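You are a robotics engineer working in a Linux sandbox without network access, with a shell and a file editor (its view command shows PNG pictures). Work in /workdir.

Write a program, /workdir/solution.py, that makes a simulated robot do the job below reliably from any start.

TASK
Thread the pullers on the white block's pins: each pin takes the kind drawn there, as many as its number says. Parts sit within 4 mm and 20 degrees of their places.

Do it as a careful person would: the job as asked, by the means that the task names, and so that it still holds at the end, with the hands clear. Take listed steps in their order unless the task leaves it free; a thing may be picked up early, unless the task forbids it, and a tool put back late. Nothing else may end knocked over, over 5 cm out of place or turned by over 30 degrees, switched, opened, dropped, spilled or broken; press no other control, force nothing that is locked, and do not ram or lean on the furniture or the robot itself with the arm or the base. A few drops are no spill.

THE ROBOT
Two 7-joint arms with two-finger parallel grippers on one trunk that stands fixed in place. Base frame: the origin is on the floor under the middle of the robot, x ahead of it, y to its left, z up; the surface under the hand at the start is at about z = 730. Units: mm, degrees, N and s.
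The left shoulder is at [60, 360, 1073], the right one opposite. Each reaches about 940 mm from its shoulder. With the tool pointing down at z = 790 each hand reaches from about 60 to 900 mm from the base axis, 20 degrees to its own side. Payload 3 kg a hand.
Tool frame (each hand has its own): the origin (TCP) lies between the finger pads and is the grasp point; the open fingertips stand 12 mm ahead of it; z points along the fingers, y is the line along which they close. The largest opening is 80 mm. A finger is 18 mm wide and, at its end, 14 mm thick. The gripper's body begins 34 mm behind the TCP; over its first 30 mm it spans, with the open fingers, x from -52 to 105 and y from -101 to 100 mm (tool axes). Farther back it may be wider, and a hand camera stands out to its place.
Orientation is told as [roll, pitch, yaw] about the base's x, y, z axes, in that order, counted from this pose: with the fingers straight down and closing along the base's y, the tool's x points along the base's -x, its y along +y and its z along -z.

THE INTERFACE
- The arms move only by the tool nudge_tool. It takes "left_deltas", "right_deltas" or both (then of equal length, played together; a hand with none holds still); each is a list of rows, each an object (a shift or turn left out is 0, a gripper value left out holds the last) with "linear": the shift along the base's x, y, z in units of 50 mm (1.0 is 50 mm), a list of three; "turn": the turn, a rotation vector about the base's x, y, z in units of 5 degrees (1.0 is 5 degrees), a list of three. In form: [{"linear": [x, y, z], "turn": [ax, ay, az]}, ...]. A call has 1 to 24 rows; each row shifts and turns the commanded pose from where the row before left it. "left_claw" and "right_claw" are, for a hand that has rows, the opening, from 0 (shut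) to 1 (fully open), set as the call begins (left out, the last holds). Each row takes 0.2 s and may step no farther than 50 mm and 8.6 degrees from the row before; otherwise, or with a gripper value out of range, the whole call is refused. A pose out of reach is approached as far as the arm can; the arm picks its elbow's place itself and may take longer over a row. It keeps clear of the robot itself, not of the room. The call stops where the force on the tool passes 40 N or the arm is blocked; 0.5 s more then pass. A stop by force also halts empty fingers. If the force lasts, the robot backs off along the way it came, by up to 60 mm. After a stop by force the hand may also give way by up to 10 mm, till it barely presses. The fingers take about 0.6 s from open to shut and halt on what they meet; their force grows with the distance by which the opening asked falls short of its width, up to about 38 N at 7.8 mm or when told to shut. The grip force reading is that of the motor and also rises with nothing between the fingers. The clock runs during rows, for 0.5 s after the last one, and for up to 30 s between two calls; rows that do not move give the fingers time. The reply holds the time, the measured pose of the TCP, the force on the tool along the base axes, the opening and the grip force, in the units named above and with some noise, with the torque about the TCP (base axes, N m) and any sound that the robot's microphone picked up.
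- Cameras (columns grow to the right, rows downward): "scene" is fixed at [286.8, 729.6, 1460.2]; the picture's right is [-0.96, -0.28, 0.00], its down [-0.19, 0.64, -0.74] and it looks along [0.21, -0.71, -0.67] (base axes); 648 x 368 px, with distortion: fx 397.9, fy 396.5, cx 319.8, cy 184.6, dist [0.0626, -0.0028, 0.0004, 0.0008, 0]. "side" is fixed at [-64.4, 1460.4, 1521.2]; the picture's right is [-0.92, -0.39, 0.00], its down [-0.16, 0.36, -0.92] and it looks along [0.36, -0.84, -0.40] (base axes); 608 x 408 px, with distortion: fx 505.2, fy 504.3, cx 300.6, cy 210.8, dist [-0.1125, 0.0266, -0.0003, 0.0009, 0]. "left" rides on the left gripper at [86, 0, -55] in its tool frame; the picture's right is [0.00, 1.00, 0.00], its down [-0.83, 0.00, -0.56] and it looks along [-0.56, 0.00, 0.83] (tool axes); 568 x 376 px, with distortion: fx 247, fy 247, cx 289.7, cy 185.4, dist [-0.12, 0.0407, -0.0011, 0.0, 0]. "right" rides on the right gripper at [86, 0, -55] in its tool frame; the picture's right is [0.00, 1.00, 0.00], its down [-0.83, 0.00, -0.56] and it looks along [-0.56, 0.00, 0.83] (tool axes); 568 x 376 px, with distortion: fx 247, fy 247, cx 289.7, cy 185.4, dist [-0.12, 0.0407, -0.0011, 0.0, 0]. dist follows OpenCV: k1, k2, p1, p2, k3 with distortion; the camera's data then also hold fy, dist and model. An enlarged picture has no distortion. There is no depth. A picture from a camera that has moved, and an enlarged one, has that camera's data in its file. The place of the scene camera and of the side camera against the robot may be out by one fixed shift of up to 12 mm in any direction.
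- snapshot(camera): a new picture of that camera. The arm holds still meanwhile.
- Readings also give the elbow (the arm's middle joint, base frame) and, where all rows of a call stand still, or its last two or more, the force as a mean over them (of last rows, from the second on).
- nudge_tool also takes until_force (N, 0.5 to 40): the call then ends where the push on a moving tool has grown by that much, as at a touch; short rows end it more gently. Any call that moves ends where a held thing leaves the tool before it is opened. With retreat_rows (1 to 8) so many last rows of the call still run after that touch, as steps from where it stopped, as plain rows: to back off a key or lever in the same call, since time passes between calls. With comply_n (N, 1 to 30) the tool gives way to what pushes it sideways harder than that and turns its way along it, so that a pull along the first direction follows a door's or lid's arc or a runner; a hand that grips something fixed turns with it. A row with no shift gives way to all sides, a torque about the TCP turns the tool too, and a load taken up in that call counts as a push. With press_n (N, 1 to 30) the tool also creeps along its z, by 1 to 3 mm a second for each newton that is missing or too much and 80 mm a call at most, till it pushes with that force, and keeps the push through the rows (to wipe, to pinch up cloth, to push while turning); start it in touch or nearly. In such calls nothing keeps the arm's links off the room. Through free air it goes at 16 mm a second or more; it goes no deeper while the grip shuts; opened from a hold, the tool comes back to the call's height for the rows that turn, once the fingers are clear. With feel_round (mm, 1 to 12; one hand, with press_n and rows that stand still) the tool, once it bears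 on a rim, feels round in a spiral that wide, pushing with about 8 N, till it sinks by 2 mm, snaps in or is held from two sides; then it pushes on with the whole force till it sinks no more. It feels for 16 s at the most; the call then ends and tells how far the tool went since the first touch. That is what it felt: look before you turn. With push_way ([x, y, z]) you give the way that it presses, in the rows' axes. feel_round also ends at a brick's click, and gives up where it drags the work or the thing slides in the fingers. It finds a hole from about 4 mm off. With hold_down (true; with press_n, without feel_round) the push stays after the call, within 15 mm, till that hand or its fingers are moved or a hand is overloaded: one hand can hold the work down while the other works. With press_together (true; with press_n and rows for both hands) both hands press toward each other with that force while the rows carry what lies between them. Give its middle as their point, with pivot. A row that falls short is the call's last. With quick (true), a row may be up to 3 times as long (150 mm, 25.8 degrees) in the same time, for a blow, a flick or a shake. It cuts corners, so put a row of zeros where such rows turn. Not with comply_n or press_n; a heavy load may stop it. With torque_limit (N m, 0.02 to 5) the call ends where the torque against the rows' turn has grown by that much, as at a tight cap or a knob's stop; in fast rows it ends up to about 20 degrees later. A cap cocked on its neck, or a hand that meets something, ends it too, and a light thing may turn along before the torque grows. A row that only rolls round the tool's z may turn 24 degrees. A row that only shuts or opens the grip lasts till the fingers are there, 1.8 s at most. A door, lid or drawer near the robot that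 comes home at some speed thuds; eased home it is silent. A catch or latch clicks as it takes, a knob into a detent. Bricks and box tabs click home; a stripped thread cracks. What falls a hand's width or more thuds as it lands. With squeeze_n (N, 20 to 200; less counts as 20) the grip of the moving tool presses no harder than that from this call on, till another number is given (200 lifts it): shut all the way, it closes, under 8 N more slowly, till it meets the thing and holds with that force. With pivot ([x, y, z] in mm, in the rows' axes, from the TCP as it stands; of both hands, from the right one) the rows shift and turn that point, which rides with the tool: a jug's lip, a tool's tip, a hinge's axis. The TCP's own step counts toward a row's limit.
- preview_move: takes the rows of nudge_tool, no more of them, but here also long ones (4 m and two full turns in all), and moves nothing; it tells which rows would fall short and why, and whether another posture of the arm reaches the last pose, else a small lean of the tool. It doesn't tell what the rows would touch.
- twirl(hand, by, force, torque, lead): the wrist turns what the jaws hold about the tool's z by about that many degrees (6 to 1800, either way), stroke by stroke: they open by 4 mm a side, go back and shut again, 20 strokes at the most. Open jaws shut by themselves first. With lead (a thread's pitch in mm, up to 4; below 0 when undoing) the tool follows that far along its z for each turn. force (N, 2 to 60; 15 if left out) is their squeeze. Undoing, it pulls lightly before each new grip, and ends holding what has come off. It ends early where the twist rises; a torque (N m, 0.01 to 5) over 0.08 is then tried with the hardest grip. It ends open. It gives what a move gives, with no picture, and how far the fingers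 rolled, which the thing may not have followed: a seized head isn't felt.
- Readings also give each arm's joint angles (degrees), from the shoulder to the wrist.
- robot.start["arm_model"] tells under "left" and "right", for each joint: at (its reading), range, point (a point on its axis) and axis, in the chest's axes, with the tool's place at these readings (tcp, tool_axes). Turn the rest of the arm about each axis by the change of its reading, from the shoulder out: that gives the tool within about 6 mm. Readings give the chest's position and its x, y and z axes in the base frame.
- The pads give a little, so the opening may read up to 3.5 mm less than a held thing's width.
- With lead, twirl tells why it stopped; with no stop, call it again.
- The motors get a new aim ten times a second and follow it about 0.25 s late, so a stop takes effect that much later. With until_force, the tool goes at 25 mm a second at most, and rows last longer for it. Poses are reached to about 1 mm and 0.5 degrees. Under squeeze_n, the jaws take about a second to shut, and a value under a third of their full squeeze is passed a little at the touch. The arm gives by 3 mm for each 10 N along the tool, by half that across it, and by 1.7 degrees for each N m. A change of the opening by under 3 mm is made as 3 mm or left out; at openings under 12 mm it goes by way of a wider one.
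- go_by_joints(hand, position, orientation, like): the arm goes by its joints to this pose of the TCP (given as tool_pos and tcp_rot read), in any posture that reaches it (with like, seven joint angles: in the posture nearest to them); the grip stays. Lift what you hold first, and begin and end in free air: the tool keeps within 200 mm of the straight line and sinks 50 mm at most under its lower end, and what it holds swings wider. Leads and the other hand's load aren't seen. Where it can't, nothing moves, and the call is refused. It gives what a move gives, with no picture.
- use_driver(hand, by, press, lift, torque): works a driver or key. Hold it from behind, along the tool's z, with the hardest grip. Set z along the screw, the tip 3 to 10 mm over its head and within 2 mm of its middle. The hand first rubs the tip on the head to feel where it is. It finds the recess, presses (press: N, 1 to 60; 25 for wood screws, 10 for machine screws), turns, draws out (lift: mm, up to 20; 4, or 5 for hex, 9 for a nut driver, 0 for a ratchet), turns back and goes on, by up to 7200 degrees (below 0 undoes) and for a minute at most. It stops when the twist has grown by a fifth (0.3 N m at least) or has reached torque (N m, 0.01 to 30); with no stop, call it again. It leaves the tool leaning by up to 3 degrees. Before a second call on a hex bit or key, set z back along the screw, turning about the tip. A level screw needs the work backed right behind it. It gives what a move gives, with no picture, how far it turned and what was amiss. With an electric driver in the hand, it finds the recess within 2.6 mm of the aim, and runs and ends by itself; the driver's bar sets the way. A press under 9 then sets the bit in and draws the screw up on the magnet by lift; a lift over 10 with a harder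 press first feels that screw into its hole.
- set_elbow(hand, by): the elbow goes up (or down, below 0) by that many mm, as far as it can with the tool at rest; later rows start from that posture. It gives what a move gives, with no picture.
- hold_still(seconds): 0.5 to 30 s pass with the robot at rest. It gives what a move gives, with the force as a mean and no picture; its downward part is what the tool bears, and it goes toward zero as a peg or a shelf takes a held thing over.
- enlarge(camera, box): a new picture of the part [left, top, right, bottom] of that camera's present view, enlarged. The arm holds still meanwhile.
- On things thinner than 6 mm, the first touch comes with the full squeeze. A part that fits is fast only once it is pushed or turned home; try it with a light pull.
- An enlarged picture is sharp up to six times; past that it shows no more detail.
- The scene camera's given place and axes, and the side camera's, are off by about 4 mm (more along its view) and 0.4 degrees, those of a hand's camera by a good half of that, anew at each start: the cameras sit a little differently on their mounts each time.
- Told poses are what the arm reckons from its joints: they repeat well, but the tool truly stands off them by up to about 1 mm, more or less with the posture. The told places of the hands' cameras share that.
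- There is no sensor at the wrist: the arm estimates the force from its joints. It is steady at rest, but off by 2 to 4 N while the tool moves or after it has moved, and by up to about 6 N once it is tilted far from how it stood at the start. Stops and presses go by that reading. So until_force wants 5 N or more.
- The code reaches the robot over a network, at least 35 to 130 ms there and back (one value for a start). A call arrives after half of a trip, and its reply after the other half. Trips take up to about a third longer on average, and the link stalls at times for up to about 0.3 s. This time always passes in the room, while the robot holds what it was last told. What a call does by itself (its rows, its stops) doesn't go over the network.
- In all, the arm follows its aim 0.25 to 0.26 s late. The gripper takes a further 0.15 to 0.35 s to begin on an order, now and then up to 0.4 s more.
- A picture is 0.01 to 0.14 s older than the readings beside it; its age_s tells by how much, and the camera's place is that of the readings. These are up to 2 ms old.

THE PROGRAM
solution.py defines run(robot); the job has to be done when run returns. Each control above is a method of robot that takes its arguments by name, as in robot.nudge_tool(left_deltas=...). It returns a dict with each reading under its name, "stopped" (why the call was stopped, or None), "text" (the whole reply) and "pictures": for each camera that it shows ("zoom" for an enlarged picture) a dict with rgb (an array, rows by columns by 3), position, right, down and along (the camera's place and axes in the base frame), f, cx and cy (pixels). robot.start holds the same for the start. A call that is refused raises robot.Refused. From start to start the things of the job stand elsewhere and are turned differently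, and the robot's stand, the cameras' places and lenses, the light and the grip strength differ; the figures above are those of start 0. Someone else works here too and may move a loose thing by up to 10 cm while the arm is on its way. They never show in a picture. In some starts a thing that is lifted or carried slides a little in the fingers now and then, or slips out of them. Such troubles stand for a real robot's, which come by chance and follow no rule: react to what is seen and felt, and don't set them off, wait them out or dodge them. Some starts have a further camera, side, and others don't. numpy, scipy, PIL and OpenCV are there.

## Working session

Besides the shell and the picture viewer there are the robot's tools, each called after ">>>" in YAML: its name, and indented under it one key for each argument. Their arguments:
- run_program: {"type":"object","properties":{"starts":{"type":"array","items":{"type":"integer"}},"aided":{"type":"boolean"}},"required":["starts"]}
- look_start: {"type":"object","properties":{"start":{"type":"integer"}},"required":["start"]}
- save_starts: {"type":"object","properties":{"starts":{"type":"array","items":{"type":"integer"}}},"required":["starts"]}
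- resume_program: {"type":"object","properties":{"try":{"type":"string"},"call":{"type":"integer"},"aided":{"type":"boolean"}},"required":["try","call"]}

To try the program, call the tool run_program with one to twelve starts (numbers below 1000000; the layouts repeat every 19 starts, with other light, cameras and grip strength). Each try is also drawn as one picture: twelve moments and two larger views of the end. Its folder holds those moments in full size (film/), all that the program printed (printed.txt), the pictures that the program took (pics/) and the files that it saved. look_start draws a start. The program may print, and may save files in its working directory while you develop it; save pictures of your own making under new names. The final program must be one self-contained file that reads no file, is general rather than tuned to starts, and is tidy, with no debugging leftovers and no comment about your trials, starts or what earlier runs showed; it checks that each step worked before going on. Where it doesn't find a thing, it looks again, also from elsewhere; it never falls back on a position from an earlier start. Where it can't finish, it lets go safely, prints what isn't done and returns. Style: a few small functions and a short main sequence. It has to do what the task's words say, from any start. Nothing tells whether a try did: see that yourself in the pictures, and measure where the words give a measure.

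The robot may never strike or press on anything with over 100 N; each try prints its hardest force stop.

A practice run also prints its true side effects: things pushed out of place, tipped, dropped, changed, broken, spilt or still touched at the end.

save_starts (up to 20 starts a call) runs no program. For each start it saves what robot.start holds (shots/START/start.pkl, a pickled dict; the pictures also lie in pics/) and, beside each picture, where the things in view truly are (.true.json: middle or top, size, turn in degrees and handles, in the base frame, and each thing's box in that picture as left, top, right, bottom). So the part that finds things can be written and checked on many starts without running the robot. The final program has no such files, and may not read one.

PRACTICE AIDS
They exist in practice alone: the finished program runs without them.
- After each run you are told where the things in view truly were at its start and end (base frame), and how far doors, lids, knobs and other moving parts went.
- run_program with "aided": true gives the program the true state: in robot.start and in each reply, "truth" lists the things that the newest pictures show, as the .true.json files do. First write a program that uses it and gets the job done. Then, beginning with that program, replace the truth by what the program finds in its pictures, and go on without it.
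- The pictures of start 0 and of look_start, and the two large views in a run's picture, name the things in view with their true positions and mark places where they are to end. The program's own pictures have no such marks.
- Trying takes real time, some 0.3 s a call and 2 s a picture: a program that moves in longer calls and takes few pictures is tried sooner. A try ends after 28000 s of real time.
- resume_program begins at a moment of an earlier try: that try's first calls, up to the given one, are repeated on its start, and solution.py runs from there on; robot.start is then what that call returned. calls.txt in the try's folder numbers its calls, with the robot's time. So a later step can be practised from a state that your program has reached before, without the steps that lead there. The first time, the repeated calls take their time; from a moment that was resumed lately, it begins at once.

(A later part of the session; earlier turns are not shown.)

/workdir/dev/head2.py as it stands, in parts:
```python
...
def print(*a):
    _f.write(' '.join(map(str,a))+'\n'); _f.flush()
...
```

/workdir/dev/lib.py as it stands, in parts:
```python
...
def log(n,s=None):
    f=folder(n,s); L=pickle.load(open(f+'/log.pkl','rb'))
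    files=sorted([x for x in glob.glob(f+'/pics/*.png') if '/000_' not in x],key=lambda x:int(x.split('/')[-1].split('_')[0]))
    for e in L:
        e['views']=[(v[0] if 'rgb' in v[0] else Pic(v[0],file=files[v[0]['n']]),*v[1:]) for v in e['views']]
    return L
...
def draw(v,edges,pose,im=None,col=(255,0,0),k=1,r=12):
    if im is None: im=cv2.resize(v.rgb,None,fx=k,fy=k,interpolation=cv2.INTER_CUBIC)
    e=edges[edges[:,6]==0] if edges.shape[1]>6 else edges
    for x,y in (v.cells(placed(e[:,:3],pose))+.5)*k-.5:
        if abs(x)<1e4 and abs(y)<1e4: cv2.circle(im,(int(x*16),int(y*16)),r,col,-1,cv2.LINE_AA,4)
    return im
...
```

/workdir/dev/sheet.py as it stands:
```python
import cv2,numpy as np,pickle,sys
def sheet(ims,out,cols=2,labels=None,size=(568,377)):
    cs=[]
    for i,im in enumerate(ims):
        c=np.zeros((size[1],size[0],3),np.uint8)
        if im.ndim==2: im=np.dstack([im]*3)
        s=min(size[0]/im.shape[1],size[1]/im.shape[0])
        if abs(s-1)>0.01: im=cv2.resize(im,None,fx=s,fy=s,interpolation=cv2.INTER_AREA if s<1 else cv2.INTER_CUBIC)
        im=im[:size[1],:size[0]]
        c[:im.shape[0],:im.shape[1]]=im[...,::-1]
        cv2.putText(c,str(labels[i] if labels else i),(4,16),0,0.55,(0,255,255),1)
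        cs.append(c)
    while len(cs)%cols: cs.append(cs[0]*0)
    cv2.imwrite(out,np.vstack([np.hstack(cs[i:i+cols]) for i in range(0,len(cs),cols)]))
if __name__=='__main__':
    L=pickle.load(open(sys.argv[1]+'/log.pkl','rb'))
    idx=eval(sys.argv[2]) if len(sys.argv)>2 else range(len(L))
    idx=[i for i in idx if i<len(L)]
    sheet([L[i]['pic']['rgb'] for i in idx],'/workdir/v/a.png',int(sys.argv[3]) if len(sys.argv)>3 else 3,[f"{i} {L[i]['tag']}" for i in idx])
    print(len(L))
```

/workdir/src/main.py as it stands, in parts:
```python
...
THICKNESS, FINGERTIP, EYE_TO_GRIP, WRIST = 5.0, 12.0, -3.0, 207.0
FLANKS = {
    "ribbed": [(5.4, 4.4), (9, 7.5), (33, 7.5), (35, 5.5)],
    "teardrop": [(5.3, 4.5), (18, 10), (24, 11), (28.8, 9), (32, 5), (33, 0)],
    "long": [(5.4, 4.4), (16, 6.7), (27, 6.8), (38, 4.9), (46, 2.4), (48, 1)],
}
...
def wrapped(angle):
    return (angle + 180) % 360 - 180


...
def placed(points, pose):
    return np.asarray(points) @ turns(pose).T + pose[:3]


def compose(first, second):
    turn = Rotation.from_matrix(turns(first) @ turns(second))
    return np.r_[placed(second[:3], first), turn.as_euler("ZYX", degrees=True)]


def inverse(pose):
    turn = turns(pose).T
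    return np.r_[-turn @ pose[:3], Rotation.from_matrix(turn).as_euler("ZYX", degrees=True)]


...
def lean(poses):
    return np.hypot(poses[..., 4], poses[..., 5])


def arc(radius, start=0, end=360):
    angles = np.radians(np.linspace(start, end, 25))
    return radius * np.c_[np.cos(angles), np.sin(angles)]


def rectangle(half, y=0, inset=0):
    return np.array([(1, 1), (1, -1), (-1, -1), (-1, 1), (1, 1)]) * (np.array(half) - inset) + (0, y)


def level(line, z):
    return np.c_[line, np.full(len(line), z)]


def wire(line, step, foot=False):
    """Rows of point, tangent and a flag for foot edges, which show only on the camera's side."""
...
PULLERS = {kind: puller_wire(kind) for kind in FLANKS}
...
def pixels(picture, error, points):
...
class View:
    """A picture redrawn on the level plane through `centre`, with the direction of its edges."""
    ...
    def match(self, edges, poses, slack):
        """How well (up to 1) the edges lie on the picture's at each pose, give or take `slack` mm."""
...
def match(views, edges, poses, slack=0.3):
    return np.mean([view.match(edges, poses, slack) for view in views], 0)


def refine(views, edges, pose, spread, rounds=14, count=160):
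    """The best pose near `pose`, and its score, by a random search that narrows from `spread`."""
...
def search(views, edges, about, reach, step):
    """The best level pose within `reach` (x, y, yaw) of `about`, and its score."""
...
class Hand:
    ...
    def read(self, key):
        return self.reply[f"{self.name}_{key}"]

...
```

```bash
cd /workdir; grep -v "elbow\|   found\|pin " runs/019_start136/out.txt | grep -B12 -A22 "849.1" | cut -c1-200; echo;  grep -v "elbow\|   found\|pin " runs/019_start131/out.txt | grep -B12 -A12 "296.1 68.9" | cut -c1-200; grep "DRAG\|dragged" runs/019_start136/out.txt | cut -c1-200
```

```text
 192  309.3   #22 hover ribbed [776.8 -138.9 738.0 287.1 7.6 -25.6] score 0.57 by [0.0 -0.1 -0.8]
 198  326.5    dragged [0.8 -0.1 1.4 0.2 -0.2 0.2] [17.4 -137.5 -4.2 0.1 0.0 -0.1] [-0.3, 0.5, -0.6]
 199  328.0 FETCH ribbed [799.4 -289.6 738.4] try 2 right
 203  334.3   #23 missing ribbed [794.2 -276.4 738.0 287.1 7.6 -25.6]
 209  341.1   #24 follow None [640.0 -77.0 0.0 -0.0 0.0 0.0] agreeing 9 by [-0.3 -1.4 -0.2]
 212  344.6   #25 around None None found True
 212  344.6 FETCH ribbed [902.9 -252.3 802.8] try 3 right
 214  348.0   #26 missing ribbed [901.3 -266.0 799.2 87.2 -5.1 20.4]
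 218  351.8   #27 follow None [640.1 -77.0 0.0 -0.0 0.0 0.0] agreeing 9 by [-0.1 -1.4 -0.2]
 220  354.5   #28 around None None found True
 220  354.5 FETCH ribbed [885.0 -264.0 783.9] try 4 right
 222  357.4   #29 above ribbed [886.7 -271.6 841.3 91.5 0.0 0.0] score 0.26 ground 34.60
 225  361.3   #30 inspect ribbed [890.8 -273.5 849.1 86.7 7.7 -49.2] score 0.27 floor 841.26 flat 0.23 off 5.38 chose TILTED
 225  361.3    DRAG none
 225  361.3    DRAG none
 225  361.3 FETCH ribbed [889.7 -259.3 848.8] try 5 right
 228  365.9   #31 above ribbed [886.5 -271.5 837.8 92.3 0.0 0.0] score 0.24 ground 34.60
 231  369.1   #32 inspect ribbed [890.1 -271.7 844.3 98.3 17.0 -44.1] score 0.31 floor 837.80 flat 0.22 off 5.76 chose TILTED
 231  369.1    DRAG none
 231  369.1    DRAG none
 231  369.1 FETCH ribbed [785.7 148.6 729.6] try 1 left
 237  385.2   #33 above ribbed [775.9 140.8 730.0 48.4 0.0 0.0] score 0.70 ground 31.00
 240  388.2   #34 inspect ribbed [775.3 141.2 738.3 48.2 10.5 10.5] score 0.72 floor 730.00 flat 0.62 off 3.52 chose TILTED
 240  388.2    DRAG [787.1 153.0 752.2 190.0 0.0 0.0] [25.6 33.3 0.0]
 245  397.1   #35 hover ribbed [775.6 141.7 738.3 47.4 10.5 10.5] score 0.88 by [0.2 0.5 -0.8]
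 251  408.2    dragged [-0.1 -0.5 2.3 0.2 0.2 -0.1] [24.8 33.7 -4.0 0.0 0.0 0.0] [1.6, -0.7, -0.2]
 252  409.6 FETCH ribbed [810.3 185.6 738.2] try 2 left
 255  412.1   #36 above ribbed [779.8 144.7 730.0 49.6 0.0 0.0] score 0.78 ground 31.00
 257  413.6   #37 inspect ribbed [779.8 144.9 729.9 49.0 -0.5 0.5] score 0.83 floor 730.00 flat 0.83 off 0.19 chose flat
 257  413.6    DRAG [790.2 156.9 747.0 190.0 0.0 0.0] [15.0 26.0 0.0]
 259  417.1   #38 hover ribbed [779.5 144.8 730.0 48.9 0.0 0.0] score 0.89 by [-0.4 0.0 -0.7]
 263  426.4    dragged [1.0 -0.1 0.1 -0.1 -0.1 0.0] [15.6 24.8 -0.2 0.0 0.2 0.1] [-0.5, -2.0, 5.1]
 264  427.9 FETCH ribbed [804.3 180.1 732.5] try 3 left
 267  430.0   #39 above ribbed [794.1 169.8 730.0 48.9 0.0 0.0] score 0.80 ground 0.00
 267  430.0    grasp left [806.0 183.3 742.0 228.9 0.0 0.0] 15.00 23.00 33.17 indirect

 618  906.8 FETCH teardrop [468.4 272.7 745.5] try 2 left
 621  908.9   #96 above teardrop [481.6 271.8 743.0 181.3 0.0 0.0] score 0.73 ground 0.00
 621  908.9    grasp left [484.6 271.9 755.0 -178.7 0.0 0.0] 13.96 21.96 8.77 direct
 624  913.9   #97 hover teardrop [480.8 271.4 743.0 180.0 0.0 0.0] score 0.78 by [-0.8 -0.4 -1.2]
 628  921.3    shut 12.90 13.96 23.00 [0.0 -0.3 1.2 -0.5 0.1 -0.2]
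 632  926.8   #98 digit None [590.6 -50.7 784.0 -91.0 0.0 0.0] marks [([1.1, -1.0], 226, 3, 3)]
 633  926.8   #99 held teardrop [2.7 0.9 -13.2 -2.1 -0.1 0.2] score 0.43 by [-0.3 1.1 -1.3] prior [3.0 -0.2 -13.2 -0.8 -0.1 0.2] name left gap 12.90
 634  928.0    over [-0.1 0.5 0.4 -0.2 -0.2 0.2] truth tear [16.6 -1.0 -10.7] yaw -1.9 tilt 1
 635  932.6    threading [0.1 0.5 -0.3 -0.2 -0.3 0.2] [-1.0, 0.5, 1.1] 12.90 
 638  936.4   #100 seated teardrop [591.9 -51.8 789.0 -90.7 0.0 0.0] score 0.62 off [0.2 -0.1 0.3]
 638  936.4 FETCH teardrop [332.3 46.2 732.9] try 1 left
 641  939.8   #101 above teardrop [289.1 72.0 730.0 305.9 0.0 0.0] score 0.30 ground 10.00
 643  942.0   #102 inspect teardrop [296.1 68.9 758.3 303.5 14.1 24.7] score 0.21 floor 730.00 flat 0.14 off 1.76 chose TILTED
 643  942.0    grasp left [302.5 57.3 760.0 213.5 0.0 0.0] 39.96 47.96 42.41 indirect
 645  944.1   #103 hover teardrop [302.9 56.4 758.3 309.0 14.1 24.7] score 0.09 by [6.8 -12.5 5.5]
 645  944.1    PICK FAILED
 645  944.1 FETCH teardrop [302.5 57.3 757.3] try 2 left
 647  945.8   #104 missing teardrop [296.1 68.9 758.3 303.5 14.1 24.7]
 650  948.3   #105 follow None [590.6 25.7 0.0 0.1 0.0 0.0] agreeing 9 by [0.2 -0.1 0.1]
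 653  952.1   #106 around None None found False
 653  952.1 FETCH teardrop [623.5 -209.5 746.1] try 1 right
 661  965.8   #107 above teardrop [616.1 -198.6 743.0 307.3 0.0 0.0] score 0.78 ground 0.00
 661  965.8    grasp right [624.0 -208.9 755.0 37.3 0.0 0.0] 39.96 47.96 34.99 indirect
 664  969.4   #108 hover teardrop [616.2 -199.1 743.0 307.2 0.0 0.0] score 0.83 by [0.1 -0.5 -0.1]
 668  976.3    shut 39.50 39.96 22.70 [-0.5 -0.1 0.4 -0.1 -0.1 -0.2]
 669  977.7    set down [617.3 -296.0 755.4 30.0 -0.1 -0.2] [611.3 -284.7 743.0 -60.0 0.0 0.0]
 675  986.7 FETCH teardrop [617.8 -296.0 745.5] try 2 right
 678  988.8   #109 above teardrop [610.6 -283.5 743.0 -59.8 0.0 0.0] score 0.73 ground 0.00
 678  988.8    grasp right [609.1 -280.9 755.0 120.2 0.0 0.0] 13.96 21.96 10.70 direct
 683  995.7   #110 hover teardrop [610.9 -284.1 743.0 -59.8 0.0 0.0] score 0.87 by [0.3 -0.7 -0.1]
 189  300.9    DRAG [772.2 -149.7 755.2 20.0 4.0 0.0] [18.0 -136.8 0.0]
 198  326.5    dragged [0.8 -0.1 1.4 0.2 -0.2 0.2] [17.4 -137.5 -4.2 0.1 0.0 -0.1] [-0.3, 0.5, -0.6]
 225  361.3    DRAG none
 225  361.3    DRAG none
 231  369.1    DRAG none
 231  369.1    DRAG none
 240  388.2    DRAG [787.1 153.0 752.2 190.0 0.0 0.0] [25.6 33.3 0.0]
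 251  408.2    dragged [-0.1 -0.5 2.3 0.2 0.2 -0.1] [24.8 33.7 -4.0 0.0 0.0 0.0] [1.6, -0.7, -0.2]
 257  413.6    DRAG [790.2 156.9 747.0 190.0 0.0 0.0] [15.0 26.0 0.0]
 263  426.4    dragged [1.0 -0.1 0.1 -0.1 -0.1 0.0] [15.6 24.8 -0.2 0.0 0.2 0.1] [-0.5, -2.0, 5.1]
 661 1026.1    DRAG [423.3 -400.1 747.5 10.0 4.0 0.0] [-0.0 -138.0 0.0]
 670 1050.1    dragged [0.4 0.8 0.4 0.3 -0.1 0.2] [2.0 -135.0 -0.2 0.2 -0.5 -0.1] [-0.6, 4.8, 11.0]
 835 1304.8    DRAG [787.1 -165.8 747.0 10.0 0.0 0.0] [7.8 -59.5 0.0]
 845 1327.8    dragged [-0.1 -0.7 0.2 0.0 -0.1 0.1] [8.9 -58.1 0.1 0.1 -0.3 0.1] [0.2, 3.3, 5.1]
```

```bash
cd /workdir; python3 - <<'EOF'
import glob,re,numpy as np,collections
A=collections.defaultdict(list)
for f in sorted(glob.glob('runs/01[6-9]_start*/out.txt')):
    L=open(f).read().split('\n')
    for i,l in enumerate(L):
        m=re.search(r' seated (\w+) \[(.*?)\] score ([\d.-]+) off \[(.*?)\]',l)
        if m:
            off=np.array(m[4].split(),float); A[m[1]].append(off)
            if abs(off[2])>4.5:
                print(f.split('/')[1],l[12:140]); 
                for x in L[i-6:i]:
                    if any(k in x for k in('held','threading','limit',' over')): print('       ',x[12:190])
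for k,v in A.items():
    v=np.array(v); print(k,len(v),v.mean(0).round(2),v.std(0).round(2),np.percentile(abs(v[:,2]),[50,90,99,100]).round(1))
EOF
cat runs/019_start137/printed.txt | head; ls runs/019_start137
```

```text
016_start0   #74 seated teardrop [640.9 33.8 789.0 -83.7 0.0 0.0] score 0.59 off [0.1 1.2 5.7]
          #73 held teardrop [2.7 1.1 -12.5 -5.3 -0.4 0.2] score 0.37 by [0.0 0.8 -5.2] prior [2.7 0.3 -12.5 -0.1 -0.4 0.2] name left gap 12.80
           over [0.5 0.7 -0.7 0.0 -0.2 0.0] truth tear [15.0 0.6 -9.9] yaw 0.1 tilt 1
           threading [1.0 0.3 -0.2 -0.1 -0.2 0.1] [-0.4, 1.3, 4.1] 12.80 
016_start15   #82 seated teardrop [690.3 41.8 784.0 -95.7 0.0 0.0] score 0.67 off [-0.3 0.5 -6.0]
          #81 held teardrop [5.1 0.7 -13.3 5.6 0.1 -0.2] score 0.46 by [1.8 0.6 5.8] prior [3.3 0.1 -13.3 -0.2 0.1 -0.2] name left gap 12.80
           over [-0.1 -0.2 -0.2 -0.3 0.1 0.2] truth tear [17.5 -0.5 -10.1] yaw -0.3 tilt 0
           threading [-0.2 -0.4 -0.0 -0.3 0.1 0.2] [-1.6, 0.6, 4.9] 12.80 
016_start17   #52 seated ribbed [534.3 131.9 794.0 -96.0 0.0 0.0] score 0.44 off [0.6 -0.7 -6.0]
          #51 held ribbed [4.5 0.9 -13.2 -0.4 0.4 0.3] score 0.40 by [2.2 1.4 0.1] prior [2.2 -0.4 -13.2 -0.5 0.4 0.3] name left gap 12.60
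           over [0.8 0.0 -0.1 -0.0 0.3 0.3] truth ribb [17.9 -1.7 -11.0] yaw -6.4 tilt 2
           threading [1.1 0.0 0.2 -0.0 0.2 0.3] [-0.2, -0.6, 0.2] 12.60 
016_start17   #60 seated ribbed [533.4 41.1 789.0 -95.4 0.0 0.0] score 0.41 off [-0.1 0.2 -5.4]
          #59 held ribbed [5.9 1.0 -12.4 -1.7 -0.2 0.0] score 0.37 by [3.2 0.7 -1.3] prior [2.7 0.3 -12.4 -0.3 -0.2 0.0] name left gap 12.60
           over [0.2 0.0 0.8 0.2 -0.2 -0.2] truth ribb [18.1 -2.3 -10.3] yaw -6.9 tilt 2
           threading [0.2 0.3 -0.2 0.2 -0.2 -0.2] [0.4, -0.4, -1.2] 12.60 ): the force on the tool changed by as muc
016_start2   #45 seated ribbed [582.8 82.6 789.0 -96.2 0.0 0.0] score 0.56 off [-0.1 -0.1 -6.2]
          #44 held ribbed [4.9 0.6 -13.1 0.5 0.1 0.2] score 0.45 by [1.0 1.5 0.5] prior [3.9 -0.8 -13.1 -0.1 0.1 0.2] name left gap 12.80
           over [0.3 -0.6 0.3 -0.0 0.1 0.1] truth ribb [17.5 -1.5 -10.4] yaw -5.5 tilt 2
           threading [0.6 -0.1 -0.3 -0.1 0.0 0.1] [0.7, 1.8, 3.0] 12.80 
016_start5   #70 seated teardrop [590.7 81.9 789.0 -95.6 0.0 0.0] score 0.62 off [0.4 0.2 -5.8]
          #69 held teardrop [3.0 -0.2 -13.3 6.1 0.3 0.3] score 0.38 by [0.4 -0.8 7.5] prior [2.6 0.7 -13.3 -1.4 0.3 0.3] name left gap 12.90
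           over [0.4 0.9 -0.4 0.0 0.1 0.0] truth tear [15.6 -0.5 -10.9] yaw -0.1 tilt 0
           threading [0.4 0.3 -0.1 -0.1 -0.4 0.3] [0.0, -0.7, 3.6] 12.90 
018_start15   #149 seated ribbed [631.8 42.0 789.0 -97.4 0.0 0.0] score 0.54 off [0.2 0.3 -7.4]
          #148 held ribbed [3.7 1.0 -12.6 -1.7 0.0 0.0] score 0.49 by [0.7 1.6 -1.5] prior [3.0 -0.6 -12.6 -0.3 0.0 0.0] name left gap 13.00
           over [0.3 0.1 -0.1 0.1 0.2 0.0] truth ribb [18.2 -2.4 -9.4] yaw -7.8 tilt 2
           threading [0.3 -0.3 -0.3 0.1 0.2 0.1] [-2.0, 0.5, 4.4] 13.00 
019_start130   #69 seated teardrop [590.9 -59.5 784.0 -84.7 0.0 0.0] score 0.59 off [0.7 -0.5 4.7]
          #68 held teardrop [1.6 0.7 -12.9 -4.9 0.1 0.2] score 0.39 by [-2.1 1.0 -5.2] prior [3.8 -0.2 -12.9 0.4 0.1 0.2] name left gap 12.50
           over [0.4 0.4 -0.0 0.1 -0.3 0.2] truth tear [17.0 -0.3 -11.0] yaw -0.6 tilt 1
           threading [0.8 -0.3 -0.0 0.1 -0.3 0.1] [-1.4, 1.7, 4.3] 12.50 
019_start132   #21 seated ribbed [531.8 -49.9 789.0 -84.8 0.0 0.0] score 0.50 off [-0.2 -0.1 5.2]
          #20 held ribbed [-2.3 -0.4 -12.9 -179.3 -0.1 0.1] score 0.61 by [1.7 -0.3 0.7] prior [-4.0 -0.1 -12.9 -179.9 -0.1 0.1] name right gap 13.00
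           over [0.7 -0.2 0.2 -0.1 -0.3 -0.2] truth ribb [-17.3 0.1 -10.0] yaw -179.2 tilt 1
           threading [0.5 -0.4 -0.3 -0.1 -0.3 -0.2] [-0.8, -0.2, 1.4] 13.00 
019_start133   #86 seated teardrop [641.0 -152.5 784.0 -98.1 0.0 0.0] score 0.63 off [1.2 -0.4 -8.1]
          #85 held teardrop [1.7 -0.1 -12.6 5.9 0.1 -0.2] score 0.36 by [-0.7 -0.3 6.2] prior [2.5 0.2 -12.6 -0.3 0.1 -0.2] name left gap 12.90
           over [-0.1 0.4 0.5 -0.3 0.2 0.2] truth tear [14.5 0.4 -10.1] yaw -1.9 tilt 1
           threading [0.8 -0.0 -0.4 -0.4 0.0 0.1] [1.4, 0.4, 4.1] 12.90 
019_start134   #37 seated ribbed [483.2 -17.3 784.0 -83.2 0.0 0.0] score 0.58 off [0.5 -0.9 6.5]
          #36 held ribbed [3.1 0.0 -12.9 -0.3 -0.0 -0.0] score 0.41 by [0.2 -1.4 0.0] prior [2.8 1.4 -12.9 -0.3 0.0 0.0] name left gap 13.00
           over [0.4 -0.1 -0.6 0.4 -0.1 0.0] truth ribb [17.4 0.7 -10.3] yaw 5.9 tilt 1
           threading [0.4 -0.4 -0.1 0.4 -0.1 0.0] [-1.3, 0.4, 1.0] 13.00 
019_start137   #43 seated ribbed [583.0 183.3 784.0 -94.9 0.0 0.0] score 0.53 off [0.2 -0.1 -5.0]
          #42 held ribbed [3.3 0.4 -12.6 -1.9 -0.0 -0.1] score 0.41 by [0.0 0.6 -1.8] prior [3.3 -0.1 -12.6 -0.1 -0.0 -0.1] name left gap 12.90
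           over [0.2 -0.1 0.2 -0.2 0.0 0.2] truth ribb [16.5 -2.1 -10.8] yaw -5.8 tilt 3
           threading [0.6 -0.5 -0.2 -0.2 0.0 0.1] [-2.2, -0.4, 1.0] 12.90 ): the force on the tool changed by as muc
019_start137   #72 seated teardrop [640.4 183.8 789.0 -79.6 0.0 0.0] score 0.58 off [-0.0 1.0 10.6]
          #71 held teardrop [3.3 -0.0 -12.3 -5.2 0.2 -0.1] score 0.36 by [1.0 -0.2 -5.3] prior [2.4 0.2 -12.3 0.1 0.2 -0.1] name left gap 12.90
           over [-0.2 -0.2 -0.1 -0.1 0.1 -0.3] truth tear [14.5 0.8 -10.2] yaw 5.1 tilt 3
           threading [-0.3 -0.0 -0.1 -0.1 -0.1 -0.2] [-1.1, -1.8, 3.1] 12.90 
ribbed 287 [ 0.29 -0.21 -0.05] [0.45 0.59 1.28] [0.4 1.5 6.  7.4]
teardrop 216 [ 0.26 -0.17  0.03] [0.47 0.6  1.62] [ 0.6  1.8  6.  10.6]
long 212 [ 0.28 -0.06  0.  ] [0.46 0.72 0.78] [0.5 1.4 2.1 2.5]
calls.txt
film
film.png
log.pkl
out.txt
pics
printed.txt
solution.py
table.pkl
```

```bash
cd /workdir; python3 - <<'EOF'
import glob,re,numpy as np,collections
A=collections.defaultdict(list)
w=lambda a:(a+180)%360-180
for f in sorted(glob.glob('runs/01[5-9]_start*/out.txt')):
    L=open(f).read().split('\n')
    for i,l in enumerate(L):
        m=re.search(r' held (\w+) \[(.*?)\] score ([\d.-]+) by \[(.*?)\] prior \[(.*?)\] name (\w+)',l)
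        if not m: continue
        o=[x for x in L[i+1:i+3] if ' over ' in x]
        t=o and re.search(r'truth (\w+) \[(.*?)\] yaw ([\d.-]+)',o[0])
        if not t or t[1]!=m[1][:4]: continue
        c=np.array(t[2].split(),float)
        if abs(c[2]+10.3)>2.5: continue
        seen=np.array(m[2].split(),float); pr=np.array(m[5].split(),float); ty=float(t[3])
        lever={'ribbed':14,'teardrop':13,'long':20.5}[m[1]]
        eye=c[:2]-lever*np.array([np.cos(np.radians(ty)),np.sin(np.radians(ty))])
        A[m[1],m[6],abs(w(pr[3]))<90].append((w(ty-pr[3]),w(seen[3]-pr[3]),float(m[3]),eye[1]-seen[1],pr[1],eye[0]-seen[0],eye[0]-pr[0]))
for k,v in sorted(A.items()):
    v=np.array(v); e=v[:,0]-v[:,1]
    print(k,len(v),'prior err',v[:,0].std().round(1),abs(v[:,0]).max().round(1),'seen err',e.std().round(1),abs(e).max().round(1),'score',np.percentile(v[:,2],[0,50]).round(2),'corr',np.corrcoef(v[:,0],v[:,1])[0,1].round(2),'corr prior y',np.corrcoef(v[:,0],v[:,4])[0,1].round(2),'x err seen/prior',v[:,5].mean().round(1),v[:,5].std().round(1),v[:,6].mean().round(1),v[:,6].std().round(1))
EOF
```

```text
('long', 'left', np.True_) 10 prior err 1.0 2.4 seen err 0.3 0.8 score [0.52 0.62] corr 0.94 corr prior y 0.66 x err seen/prior -0.6 1.1 0.1 0.4
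('long', 'right', np.False_) 83 prior err 1.7 7.1 seen err 0.5 1.7 score [0.5  0.68] corr 0.96 corr prior y -0.21 x err seen/prior -0.5 1.2 -0.4 0.9
('long', 'right', np.True_) 4 prior err 1.6 2.9 seen err 0.3 0.4 score [0.53 0.59] corr 0.99 corr prior y 0.45 x err seen/prior -0.6 1.0 0.9 0.9
('ribbed', 'left', np.True_) 178 prior err 1.6 7.5 seen err 1.3 6.2 score [0.36 0.54] corr 0.55 corr prior y 0.51 x err seen/prior -0.5 0.9 -0.0 0.7
('ribbed', 'right', np.False_) 187 prior err 2.0 6.7 seen err 0.5 3.3 score [0.53 0.65] corr 0.97 corr prior y -0.48 x err seen/prior -0.5 1.1 -0.6 1.0
('teardrop', 'left', np.True_) 154 prior err 1.7 7.8 seen err 2.1 14.1 score [0.35 0.42] corr 0.51 corr prior y 0.56 x err seen/prior -0.0 1.0 0.3 0.6
('teardrop', 'right', np.False_) 120 prior err 1.9 7.1 seen err 0.7 3.1 score [0.47 0.65] corr 0.94 corr prior y -0.4 x err seen/prior -0.5 1.1 -0.8 1.1
('teardrop', 'right', np.True_) 1 prior err 0.0 2.2 seen err 0.0 0.8 score [0.45 0.45] corr nan corr prior y nan x err seen/prior -0.4 0.0 1.5 0.0
numpy/lib/_function_base_impl.py:3057: RuntimeWarning: Degrees of freedom <= 0 for slice
  c = cov(x, y, rowvar, dtype=dtype)
numpy/lib/_function_base_impl.py:2914: RuntimeWarning: divide by zero encountered in divide
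  c *= np.true_divide(1, fact)
numpy/lib/_function_base_impl.py:2914: RuntimeWarning: invalid value encountered in multiply
  c *= np.true_divide(1, fact)
```

```bash
cd /workdir; export OMP_NUM_THREADS=1; python3 - <<'EOF'
import sys; sys.path.insert(0,'/workdir/dev')
from lib import *
ims=[];lab=[]
for n,s,i in ((19,137,71),(19,133,85),(19,130,68),(16,15,81),(19,137,42),(19,134,36),(18,15,148),(16,17,59)):
    e=log(n,s)[i]; a=e['views'][0]; v=View(*a)
    ims.append(draw(v,PULLERS[e['kind']],compose(e['hand'],e['pose']),k=2,r=14)); lab.append(f'{n}/{s}/{i}')
sheet(ims,'v/a.png',4,lab,size=(440,440))
EOF
```

```text
(no output)
```

View /workdir/v/a.png

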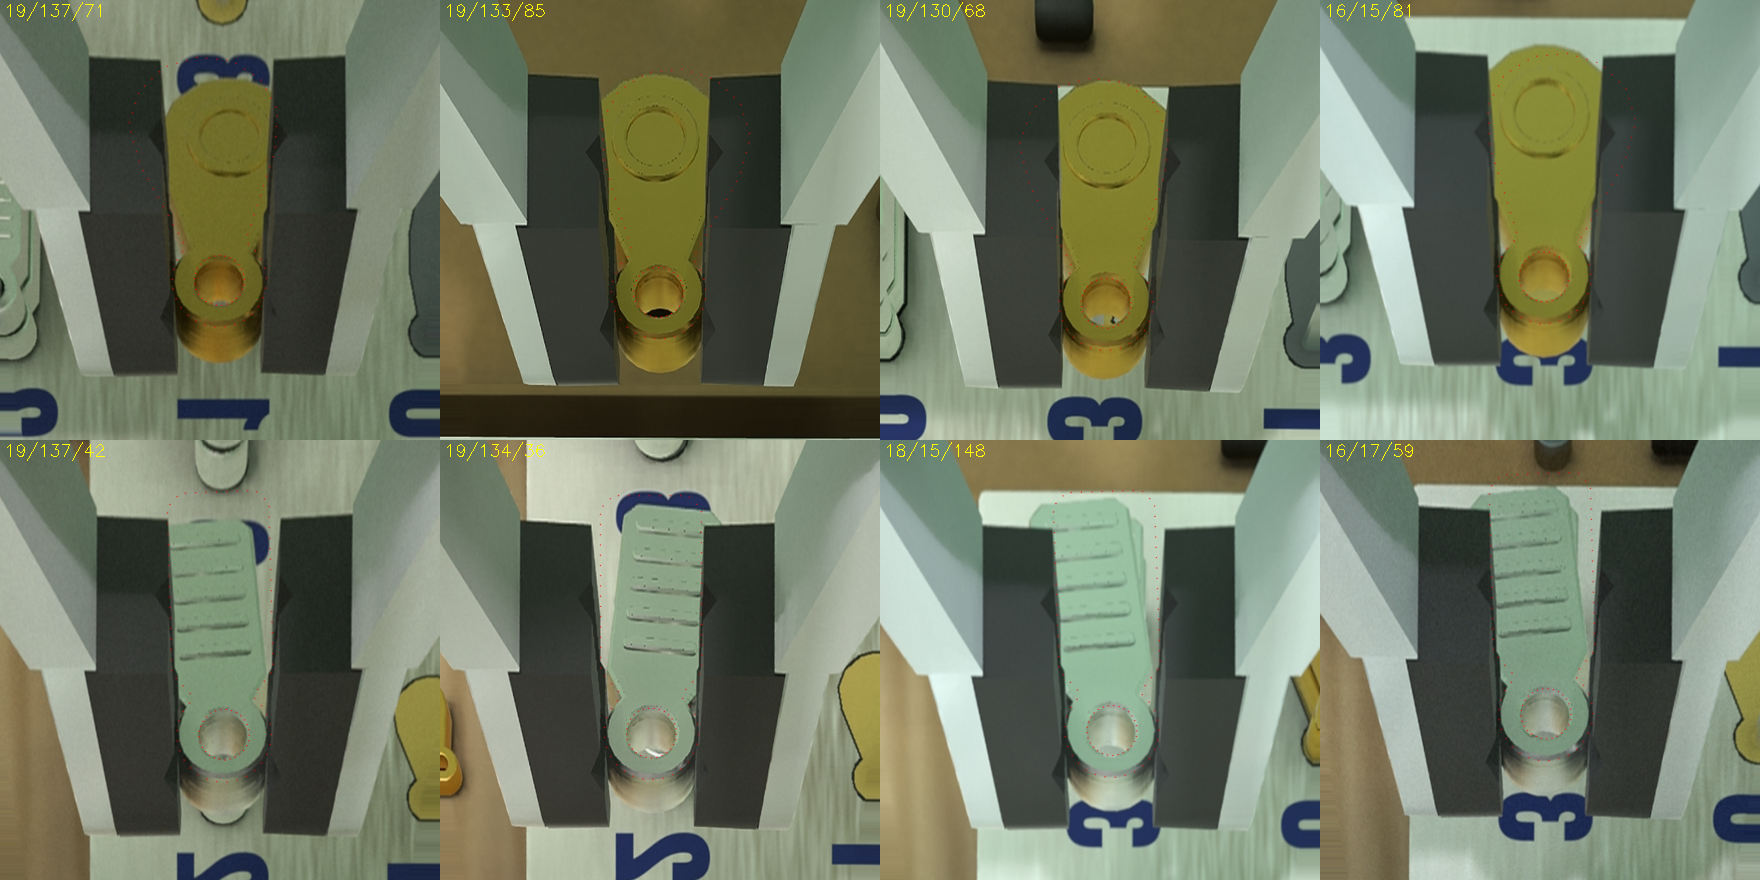

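```bash
cd /workdir; export OMP_NUM_THREADS=1; python3 - <<'EOF'
import sys; sys.path.insert(0,'/workdir/dev')
from lib import *
acc={k:[] for k in FLANKS}
for s in (126,128,130,133,135):
    for e in log(19,s):
        if e['tag']=='hover' and e['score']>0.7 and lean(e['pose'])==0:
            pic,err=e['views'][0][:2]
            g=np.dstack(np.meshgrid(np.arange(-10,50,.1),np.arange(-13,13,.1)))
            pts=placed(np.insert(g,2,4.6,axis=-1),e['pose'])
            src=pixels(pic,err,pts).astype(np.float32)
            im=cv2.remap(pic['rgb'],src,None,cv2.INTER_CUBIC)
            l=cv2.GaussianBlur(np.log(im.astype(np.float32)+20),(0,0),1.5)
            gx,gy=cv2.Scharr(l,-1,1,0),cv2.Scharr(l,-1,0,1)
            m=np.sqrt((gx*gx+gy*gy).mean(2)); acc[e['kind']].append(np.minimum(m/np.percentile(m,95),1))
ims=[]
for k,v in acc.items():
    m=np.mean(v,0); im=cv2.cvtColor(np.uint8(255*m/m.max()),cv2.COLOR_GRAY2RGB)
    for x in range(0,600,50): im[:8,x]=(255,0,0); cv2.putText(im,str(x//10-10),(x+2,20),0,.4,(255,255,0))
    ims.append(im); print(k,len(v))
    if k!='long':
        row=m[125:136].mean(0); print([(round(i/10-10,1),round(float(row[i]),2)) for i in range(1,599) if row[i]==row[max(0,i-4):i+5].max() and row[i]>.15])
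cv2.imwrite('v/a.png',cv2.resize(np.vstack(ims),None,fx=1.5,fy=1.5)[...,::-1])
EOF
```

```text
ribbed 58
[(-9.6, 0.35), (-6.7, 0.94), (-3.4, 0.99), (-0.4, 0.55), (0.2, 0.53), (3.5, 0.97), (12.4, 0.32), (13.9, 0.48), (16.9, 0.29), (18.4, 0.49), (21.4, 0.28), (22.3, 0.36), (22.9, 0.52), (25.9, 0.26), (27.4, 0.5), (30.4, 0.29), (31.9, 0.56), (34.7, 0.99), (36.4, 0.33), (47.8, 0.17)]
teardrop 39
[(-9.6, 0.4), (-6.8, 0.88), (-3.5, 1.0), (0.2, 0.64), (2.4, 0.31), (3.5, 0.98), (16.7, 0.54), (18.8, 0.69), (27.4, 0.49), (29.4, 0.63), (33.2, 0.82), (34.9, 0.37), (46.2, 0.21), (47.1, 0.17), (49.6, 0.25)]
long 35
```

View /workdir/v/a.png

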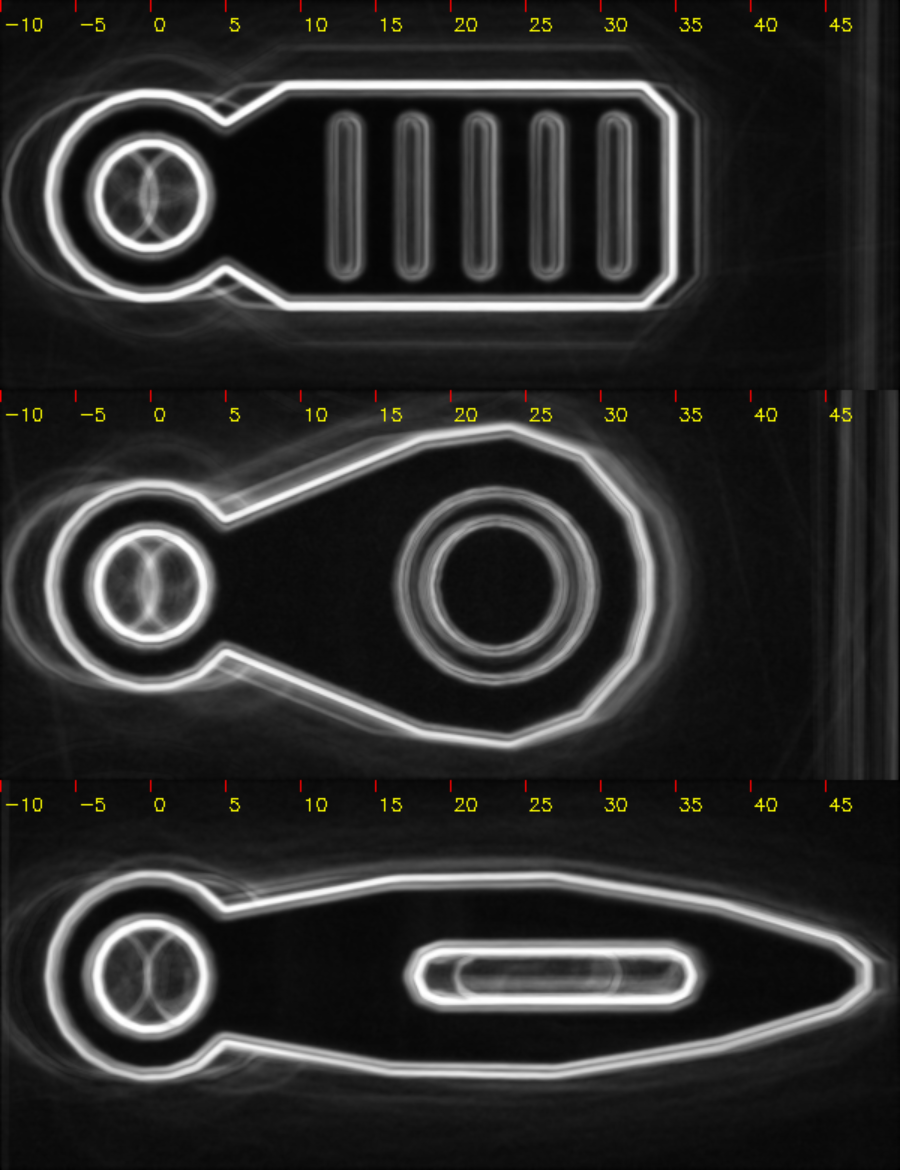

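```bash
cd /workdir; export OMP_NUM_THREADS=1; cat > /tmp/t10.py <<'EOF'
import sys,collections,re; sys.path.insert(0,'/workdir/dev')
from lib import *
RELIEFS = {"ribbed": [rectangle((1, 5.2)) + (x, 0) for x in np.arange(13, 32, 4.5)],
           "teardrop": [arc(radius) + (23, 0) for radius in (4.3, 6.3)], "long": []}
def held_wire(kind,lim,step):
    e=PULLERS[kind]
    return np.concatenate([e[abs(e[:,1])<lim]]+[wire(level(line,THICKNESS-0.45),step) for line in RELIEFS[kind]])
V={'old':PULLERS,'all':{k:held_wire(k,99,1.5) for k in FLANKS},'m58':{k:held_wire(k,5.8,1.5) for k in FLANKS},'m58s':{k:held_wire(k,5.8,2.5) for k in FLANKS}}
A=collections.defaultdict(list)
for n in map(int,sys.argv[1:]):
  for f in sorted(glob.glob(f'runs/{n:03d}_start*')):
    s=int(f.split('start')[-1]); L=log(n,s); T=open(f+'/out.txt').read().split('\n')
    for i,l in enumerate(T):
        m=re.search(r'#(\d+) held ',l)
        if not m: continue
        e=L[int(m[1])]; o=[x for x in T[i+1:i+3] if ' over ' in x]
        t=o and re.search(r'truth (\w+) \[(.*?)\] yaw ([\d.-]+)',o[0])
        if not t or t[1]!=e['kind'][:4]: continue
        c=np.array(t[2].split(),float); ty=float(t[3])
        if abs(c[2]+10.3)>2.5: continue
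        eye=c[:2]-{'ribbed':14,'teardrop':13,'long':20.5}[e['kind']]*np.array([np.cos(np.radians(ty)),np.sin(np.radians(ty))])
        v=View(*e['views'][0]); ex=compose(e['hand'],e['prior'])
        for name,W in V.items():
            p,sc=refine([v],W[e['kind']],ex,(1.5,1,0,4,0,0)); seen=compose(inverse(e['hand']),p)
            A[e['kind'],bool(abs(wrapped(e['prior'][3]))<90),name].append((wrapped(seen[3]-ty),*(seen[:2]-eye),sc))
for k,v in sorted(A.items()):
    v=np.array(v); print(k,len(v),'yaw',v[:,0].std().round(2),abs(v[:,0]).max().round(1),'x',v[:,1].mean().round(2),v[:,1].std().round(2),'y',v[:,2].mean().round(2),v[:,2].std().round(2),abs(v[:,2]).max().round(1),'score',np.percentile(v[:,3],[0,5,50]))
EOF
(timeout 550 python3 /tmp/t10.py 16 15 > /tmp/a.txt 2>&1 &); timeout 550 python3 /tmp/t10.py 19 18; sleep 5; cat /tmp/a.txt
```

```text
('long', False, 'all') 44 yaw 0.55 1.8 x 0.55 1.05 y 0.15 0.93 2.3 score [0.57 0.61 0.68]
('long', False, 'm58') 44 yaw 0.66 1.5 x 0.59 1.03 y 0.16 0.93 2.3 score [0.52 0.59 0.65]
('long', False, 'm58s') 44 yaw 0.64 1.5 x 0.58 1.03 y 0.16 0.93 2.3 score [0.52 0.59 0.65]
('long', False, 'old') 44 yaw 0.54 1.7 x 0.55 1.05 y 0.14 0.93 2.2 score [0.55 0.61 0.68]
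('long', True, 'all') 6 yaw 0.35 0.7 x 0.84 0.71 y 0.54 0.49 1.2 score [0.52 0.52 0.61]
('long', True, 'm58') 6 yaw 0.34 0.6 x 0.86 0.71 y 0.53 0.48 1.1 score [0.46 0.46 0.54]
('long', True, 'm58s') 6 yaw 0.35 0.6 x 0.86 0.71 y 0.53 0.48 1.1 score [0.46 0.46 0.54]
('long', True, 'old') 6 yaw 0.35 0.7 x 0.84 0.71 y 0.55 0.49 1.2 score [0.52 0.52 0.61]
('ribbed', False, 'all') 100 yaw 0.53 3.2 x 0.57 1.01 y 0.3 0.98 2.7 score [0.44 0.51 0.6 ]
('ribbed', False, 'm58') 100 yaw 0.65 2.9 x 0.58 1.01 y 0.31 1.0 2.7 score [0.33 0.42 0.53]
('ribbed', False, 'm58s') 100 yaw 0.7 2.9 x 0.57 1.02 y 0.29 0.98 2.7 score [0.33 0.44 0.55]
('ribbed', False, 'old') 100 yaw 0.52 3.3 x 0.57 1.02 y 0.3 0.98 2.6 score [0.53 0.6  0.66]
('ribbed', True, 'all') 92 yaw 1.02 6.2 x 0.75 0.86 y 0.59 0.62 2.1 score [0.27 0.37 0.45]
('ribbed', True, 'm58') 92 yaw 0.74 4.0 x 0.67 0.85 y 0.5 0.56 1.9 score [0.22 0.29 0.38]
('ribbed', True, 'm58s') 92 yaw 0.71 2.7 x 0.68 0.85 y 0.56 0.56 2.1 score [0.25 0.3  0.38]
('ribbed', True, 'old') 92 yaw 1.35 6.2 x 0.47 0.83 y 0.52 0.57 1.8 score [0.38 0.43 0.52]
('teardrop', False, 'all') 63 yaw 0.59 3.0 x 0.62 1.15 y 0.16 0.87 2.2 score [0.5  0.53 0.62]
('teardrop', False, 'm58') 63 yaw 0.62 3.2 x 0.64 1.15 y 0.18 0.86 2.2 score [0.41 0.48 0.56]
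('teardrop', False, 'm58s') 63 yaw 0.67 3.4 x 0.64 1.15 y 0.18 0.86 2.2 score [0.44 0.48 0.58]
('teardrop', False, 'old') 63 yaw 0.74 3.1 x 0.62 1.15 y 0.17 0.87 2.2 score [0.53 0.57 0.66]
('teardrop', True, 'all') 81 yaw 0.64 2.5 x 0.06 0.94 y 0.43 0.52 1.5 score [0.3  0.34 0.43]
('teardrop', True, 'm58') 81 yaw 0.79 4.1 x 0.08 0.87 y 0.43 0.53 1.5 score [0.28 0.33 0.47]
('teardrop', True, 'm58s') 81 yaw 1.13 7.4 x 0.08 0.85 y 0.42 0.55 1.5 score [0.3  0.33 0.48]
('teardrop', True, 'old') 81 yaw 1.64 10.3 x 0.06 0.88 y 0.41 0.55 1.5 score [0.35 0.36 0.42]
('long', False, 'all') 39 yaw 0.44 1.2 x 0.38 1.26 y 0.28 0.94 1.9 score [0.5  0.61 0.68]
('long', False, 'm58') 39 yaw 0.48 1.3 x 0.4 1.26 y 0.27 0.93 1.8 score [0.46 0.6  0.66]
('long', False, 'm58s') 39 yaw 0.45 1.3 x 0.4 1.26 y 0.27 0.93 1.8 score [0.46 0.6  0.66]
('long', False, 'old') 39 yaw 0.42 1.1 x 0.36 1.25 y 0.28 0.94 1.9 score [0.5  0.61 0.68]
('long', True, 'all') 8 yaw 0.37 0.8 x 0.42 1.26 y 0.47 0.65 1.4 score [0.55 0.56 0.62]
('long', True, 'm58') 8 yaw 0.4 0.8 x 0.4 1.26 y 0.48 0.67 1.4 score [0.49 0.5  0.56]
('long', True, 'm58s') 8 yaw 0.4 0.9 x 0.41 1.26 y 0.48 0.68 1.4 score [0.49 0.5  0.56]
('long', True, 'old') 8 yaw 0.37 0.8 x 0.42 1.26 y 0.47 0.65 1.4 score [0.55 0.56 0.62]
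('ribbed', False, 'all') 87 yaw 0.44 2.7 x 0.54 1.25 y 0.31 0.99 2.2 score [0.48 0.5  0.56]
('ribbed', False, 'm58') 87 yaw 0.6 2.7 x 0.56 1.25 y 0.33 1.01 2.1 score [0.38 0.41 0.49]
('ribbed', False, 'm58s') 87 yaw 0.63 2.6 x 0.59 1.26 y 0.33 1.05 2.1 score [0.23 0.42 0.51]
('ribbed', False, 'old') 87 yaw 0.46 2.7 x 0.51 1.24 y 0.3 1.0 2.2 score [0.54 0.57 0.63]
('ribbed', True, 'all') 86 yaw 0.95 5.6 x 0.8 0.97 y 0.66 0.65 2.3 score [0.27 0.33 0.47]
('ribbed', True, 'm58') 86 yaw 0.68 3.5 x 0.79 0.96 y 0.63 0.67 2.2 score [0.22 0.31 0.4 ]
('ribbed', True, 'm58s') 86 yaw 0.72 3.9 x 0.76 0.94 y 0.68 0.65 2.2 score [0.23 0.33 0.4 ]
('ribbed', True, 'old') 86 yaw 1.25 6.0 x 0.52 0.97 y 0.62 0.65 2.3 score [0.36 0.42 0.55]
('teardrop', False, 'all') 57 yaw 0.54 1.2 x 0.49 1.02 y 0.14 1.15 2.9 score [0.46 0.54 0.59]
('teardrop', False, 'm58') 57 yaw 0.43 1.0 x 0.5 1.01 y 0.16 1.14 3.0 score [0.4  0.48 0.54]
('teardrop', False, 'm58s') 57 yaw 0.49 1.2 x 0.49 1.03 y 0.16 1.12 2.9 score [0.4  0.49 0.56]
('teardrop', False, 'old') 57 yaw 0.56 1.4 x 0.47 1.03 y 0.14 1.15 2.9 score [0.47 0.58 0.64]
('teardrop', True, 'all') 74 yaw 0.52 1.3 x -0.0 1.06 y 0.71 0.57 1.9 score [0.32 0.38 0.43]
('teardrop', True, 'm58') 74 yaw 0.52 1.6 x 0.01 1.05 y 0.72 0.57 1.9 score [0.3  0.41 0.48]
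('teardrop', True, 'm58s') 74 yaw 0.91 4.8 x 0.02 1.04 y 0.71 0.56 1.9 score [0.31 0.41 0.48]
('teardrop', True, 'old') 74 yaw 2.17 14.1 x -0.01 1.03 y 0.7 0.56 1.9 score [0.35 0.38 0.43]
```

```bash
cd /workdir; export OMP_NUM_THREADS=1; cat > /tmp/t11.py <<'EOF'
import sys,collections,re; sys.path.insert(0,'/workdir/dev')
from lib import *
exec(open('/tmp/t10.py').read().split('A=collections')[0].split('from lib import *')[1])
ims=[];lab=[]
for f in sorted(glob.glob('runs/01[5-9]_start*')):
    T=open(f+'/out.txt').read().split('\n')
    for i,l in enumerate(T):
        if 'SLID' in l:
            n=int(f[5:8]); s=int(f.split('start')[-1]); e=log(n,s)[int(re.search(r'#(\d+) held ',T[i-1])[1])]
            v=View(*e['views'][0]); ex=compose(e['hand'],e['prior'])
            p,sc=refine([v],V['m58'][e['kind']],ex,(1.5,1,0,4,0,0)); seen=compose(inverse(e['hand']),p)
            print(n,s,e['kind'],'old',round(e['score'],2),e['by'],'new',round(sc,2),round(float(v.match(PULLERS[e['kind']],p,.3)[0]),2),wrapped(seen-e['prior'])[[0,1,3]])
            ims.append(draw(v,V['m58'][e['kind']],p,k=1,r=14)); lab.append(f'{n}/{s}')
sheet(ims[:18],'v/a.png',6,lab[:18],size=(300,300))
EOF
python3 /tmp/t11.py
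```

```text
16 2 teardrop old 0.32 [1.   1.14 6.74] new 0.28 0.32 [0.82 1.54 3.56]
16 5 teardrop old 0.34 [-0.11  0.13 -1.32] new 0.28 0.34 [-0.11  0.14 -1.29]
16 8 teardrop old 0.32 [ 1.03  0.78 -4.06] new 0.27 0.26 [-0.59  0.54 -1.45]Traceback (most recent call last):
  File "/tmp/t11.py", line 6, in <module>
    T=open(f+'/out.txt').read().split('\n')
      ~~~~^^^^^^^^^^^^^^
FileNotFoundError: [Errno 2] No such file or directory: 'runs/017_start15/out.txt'
```

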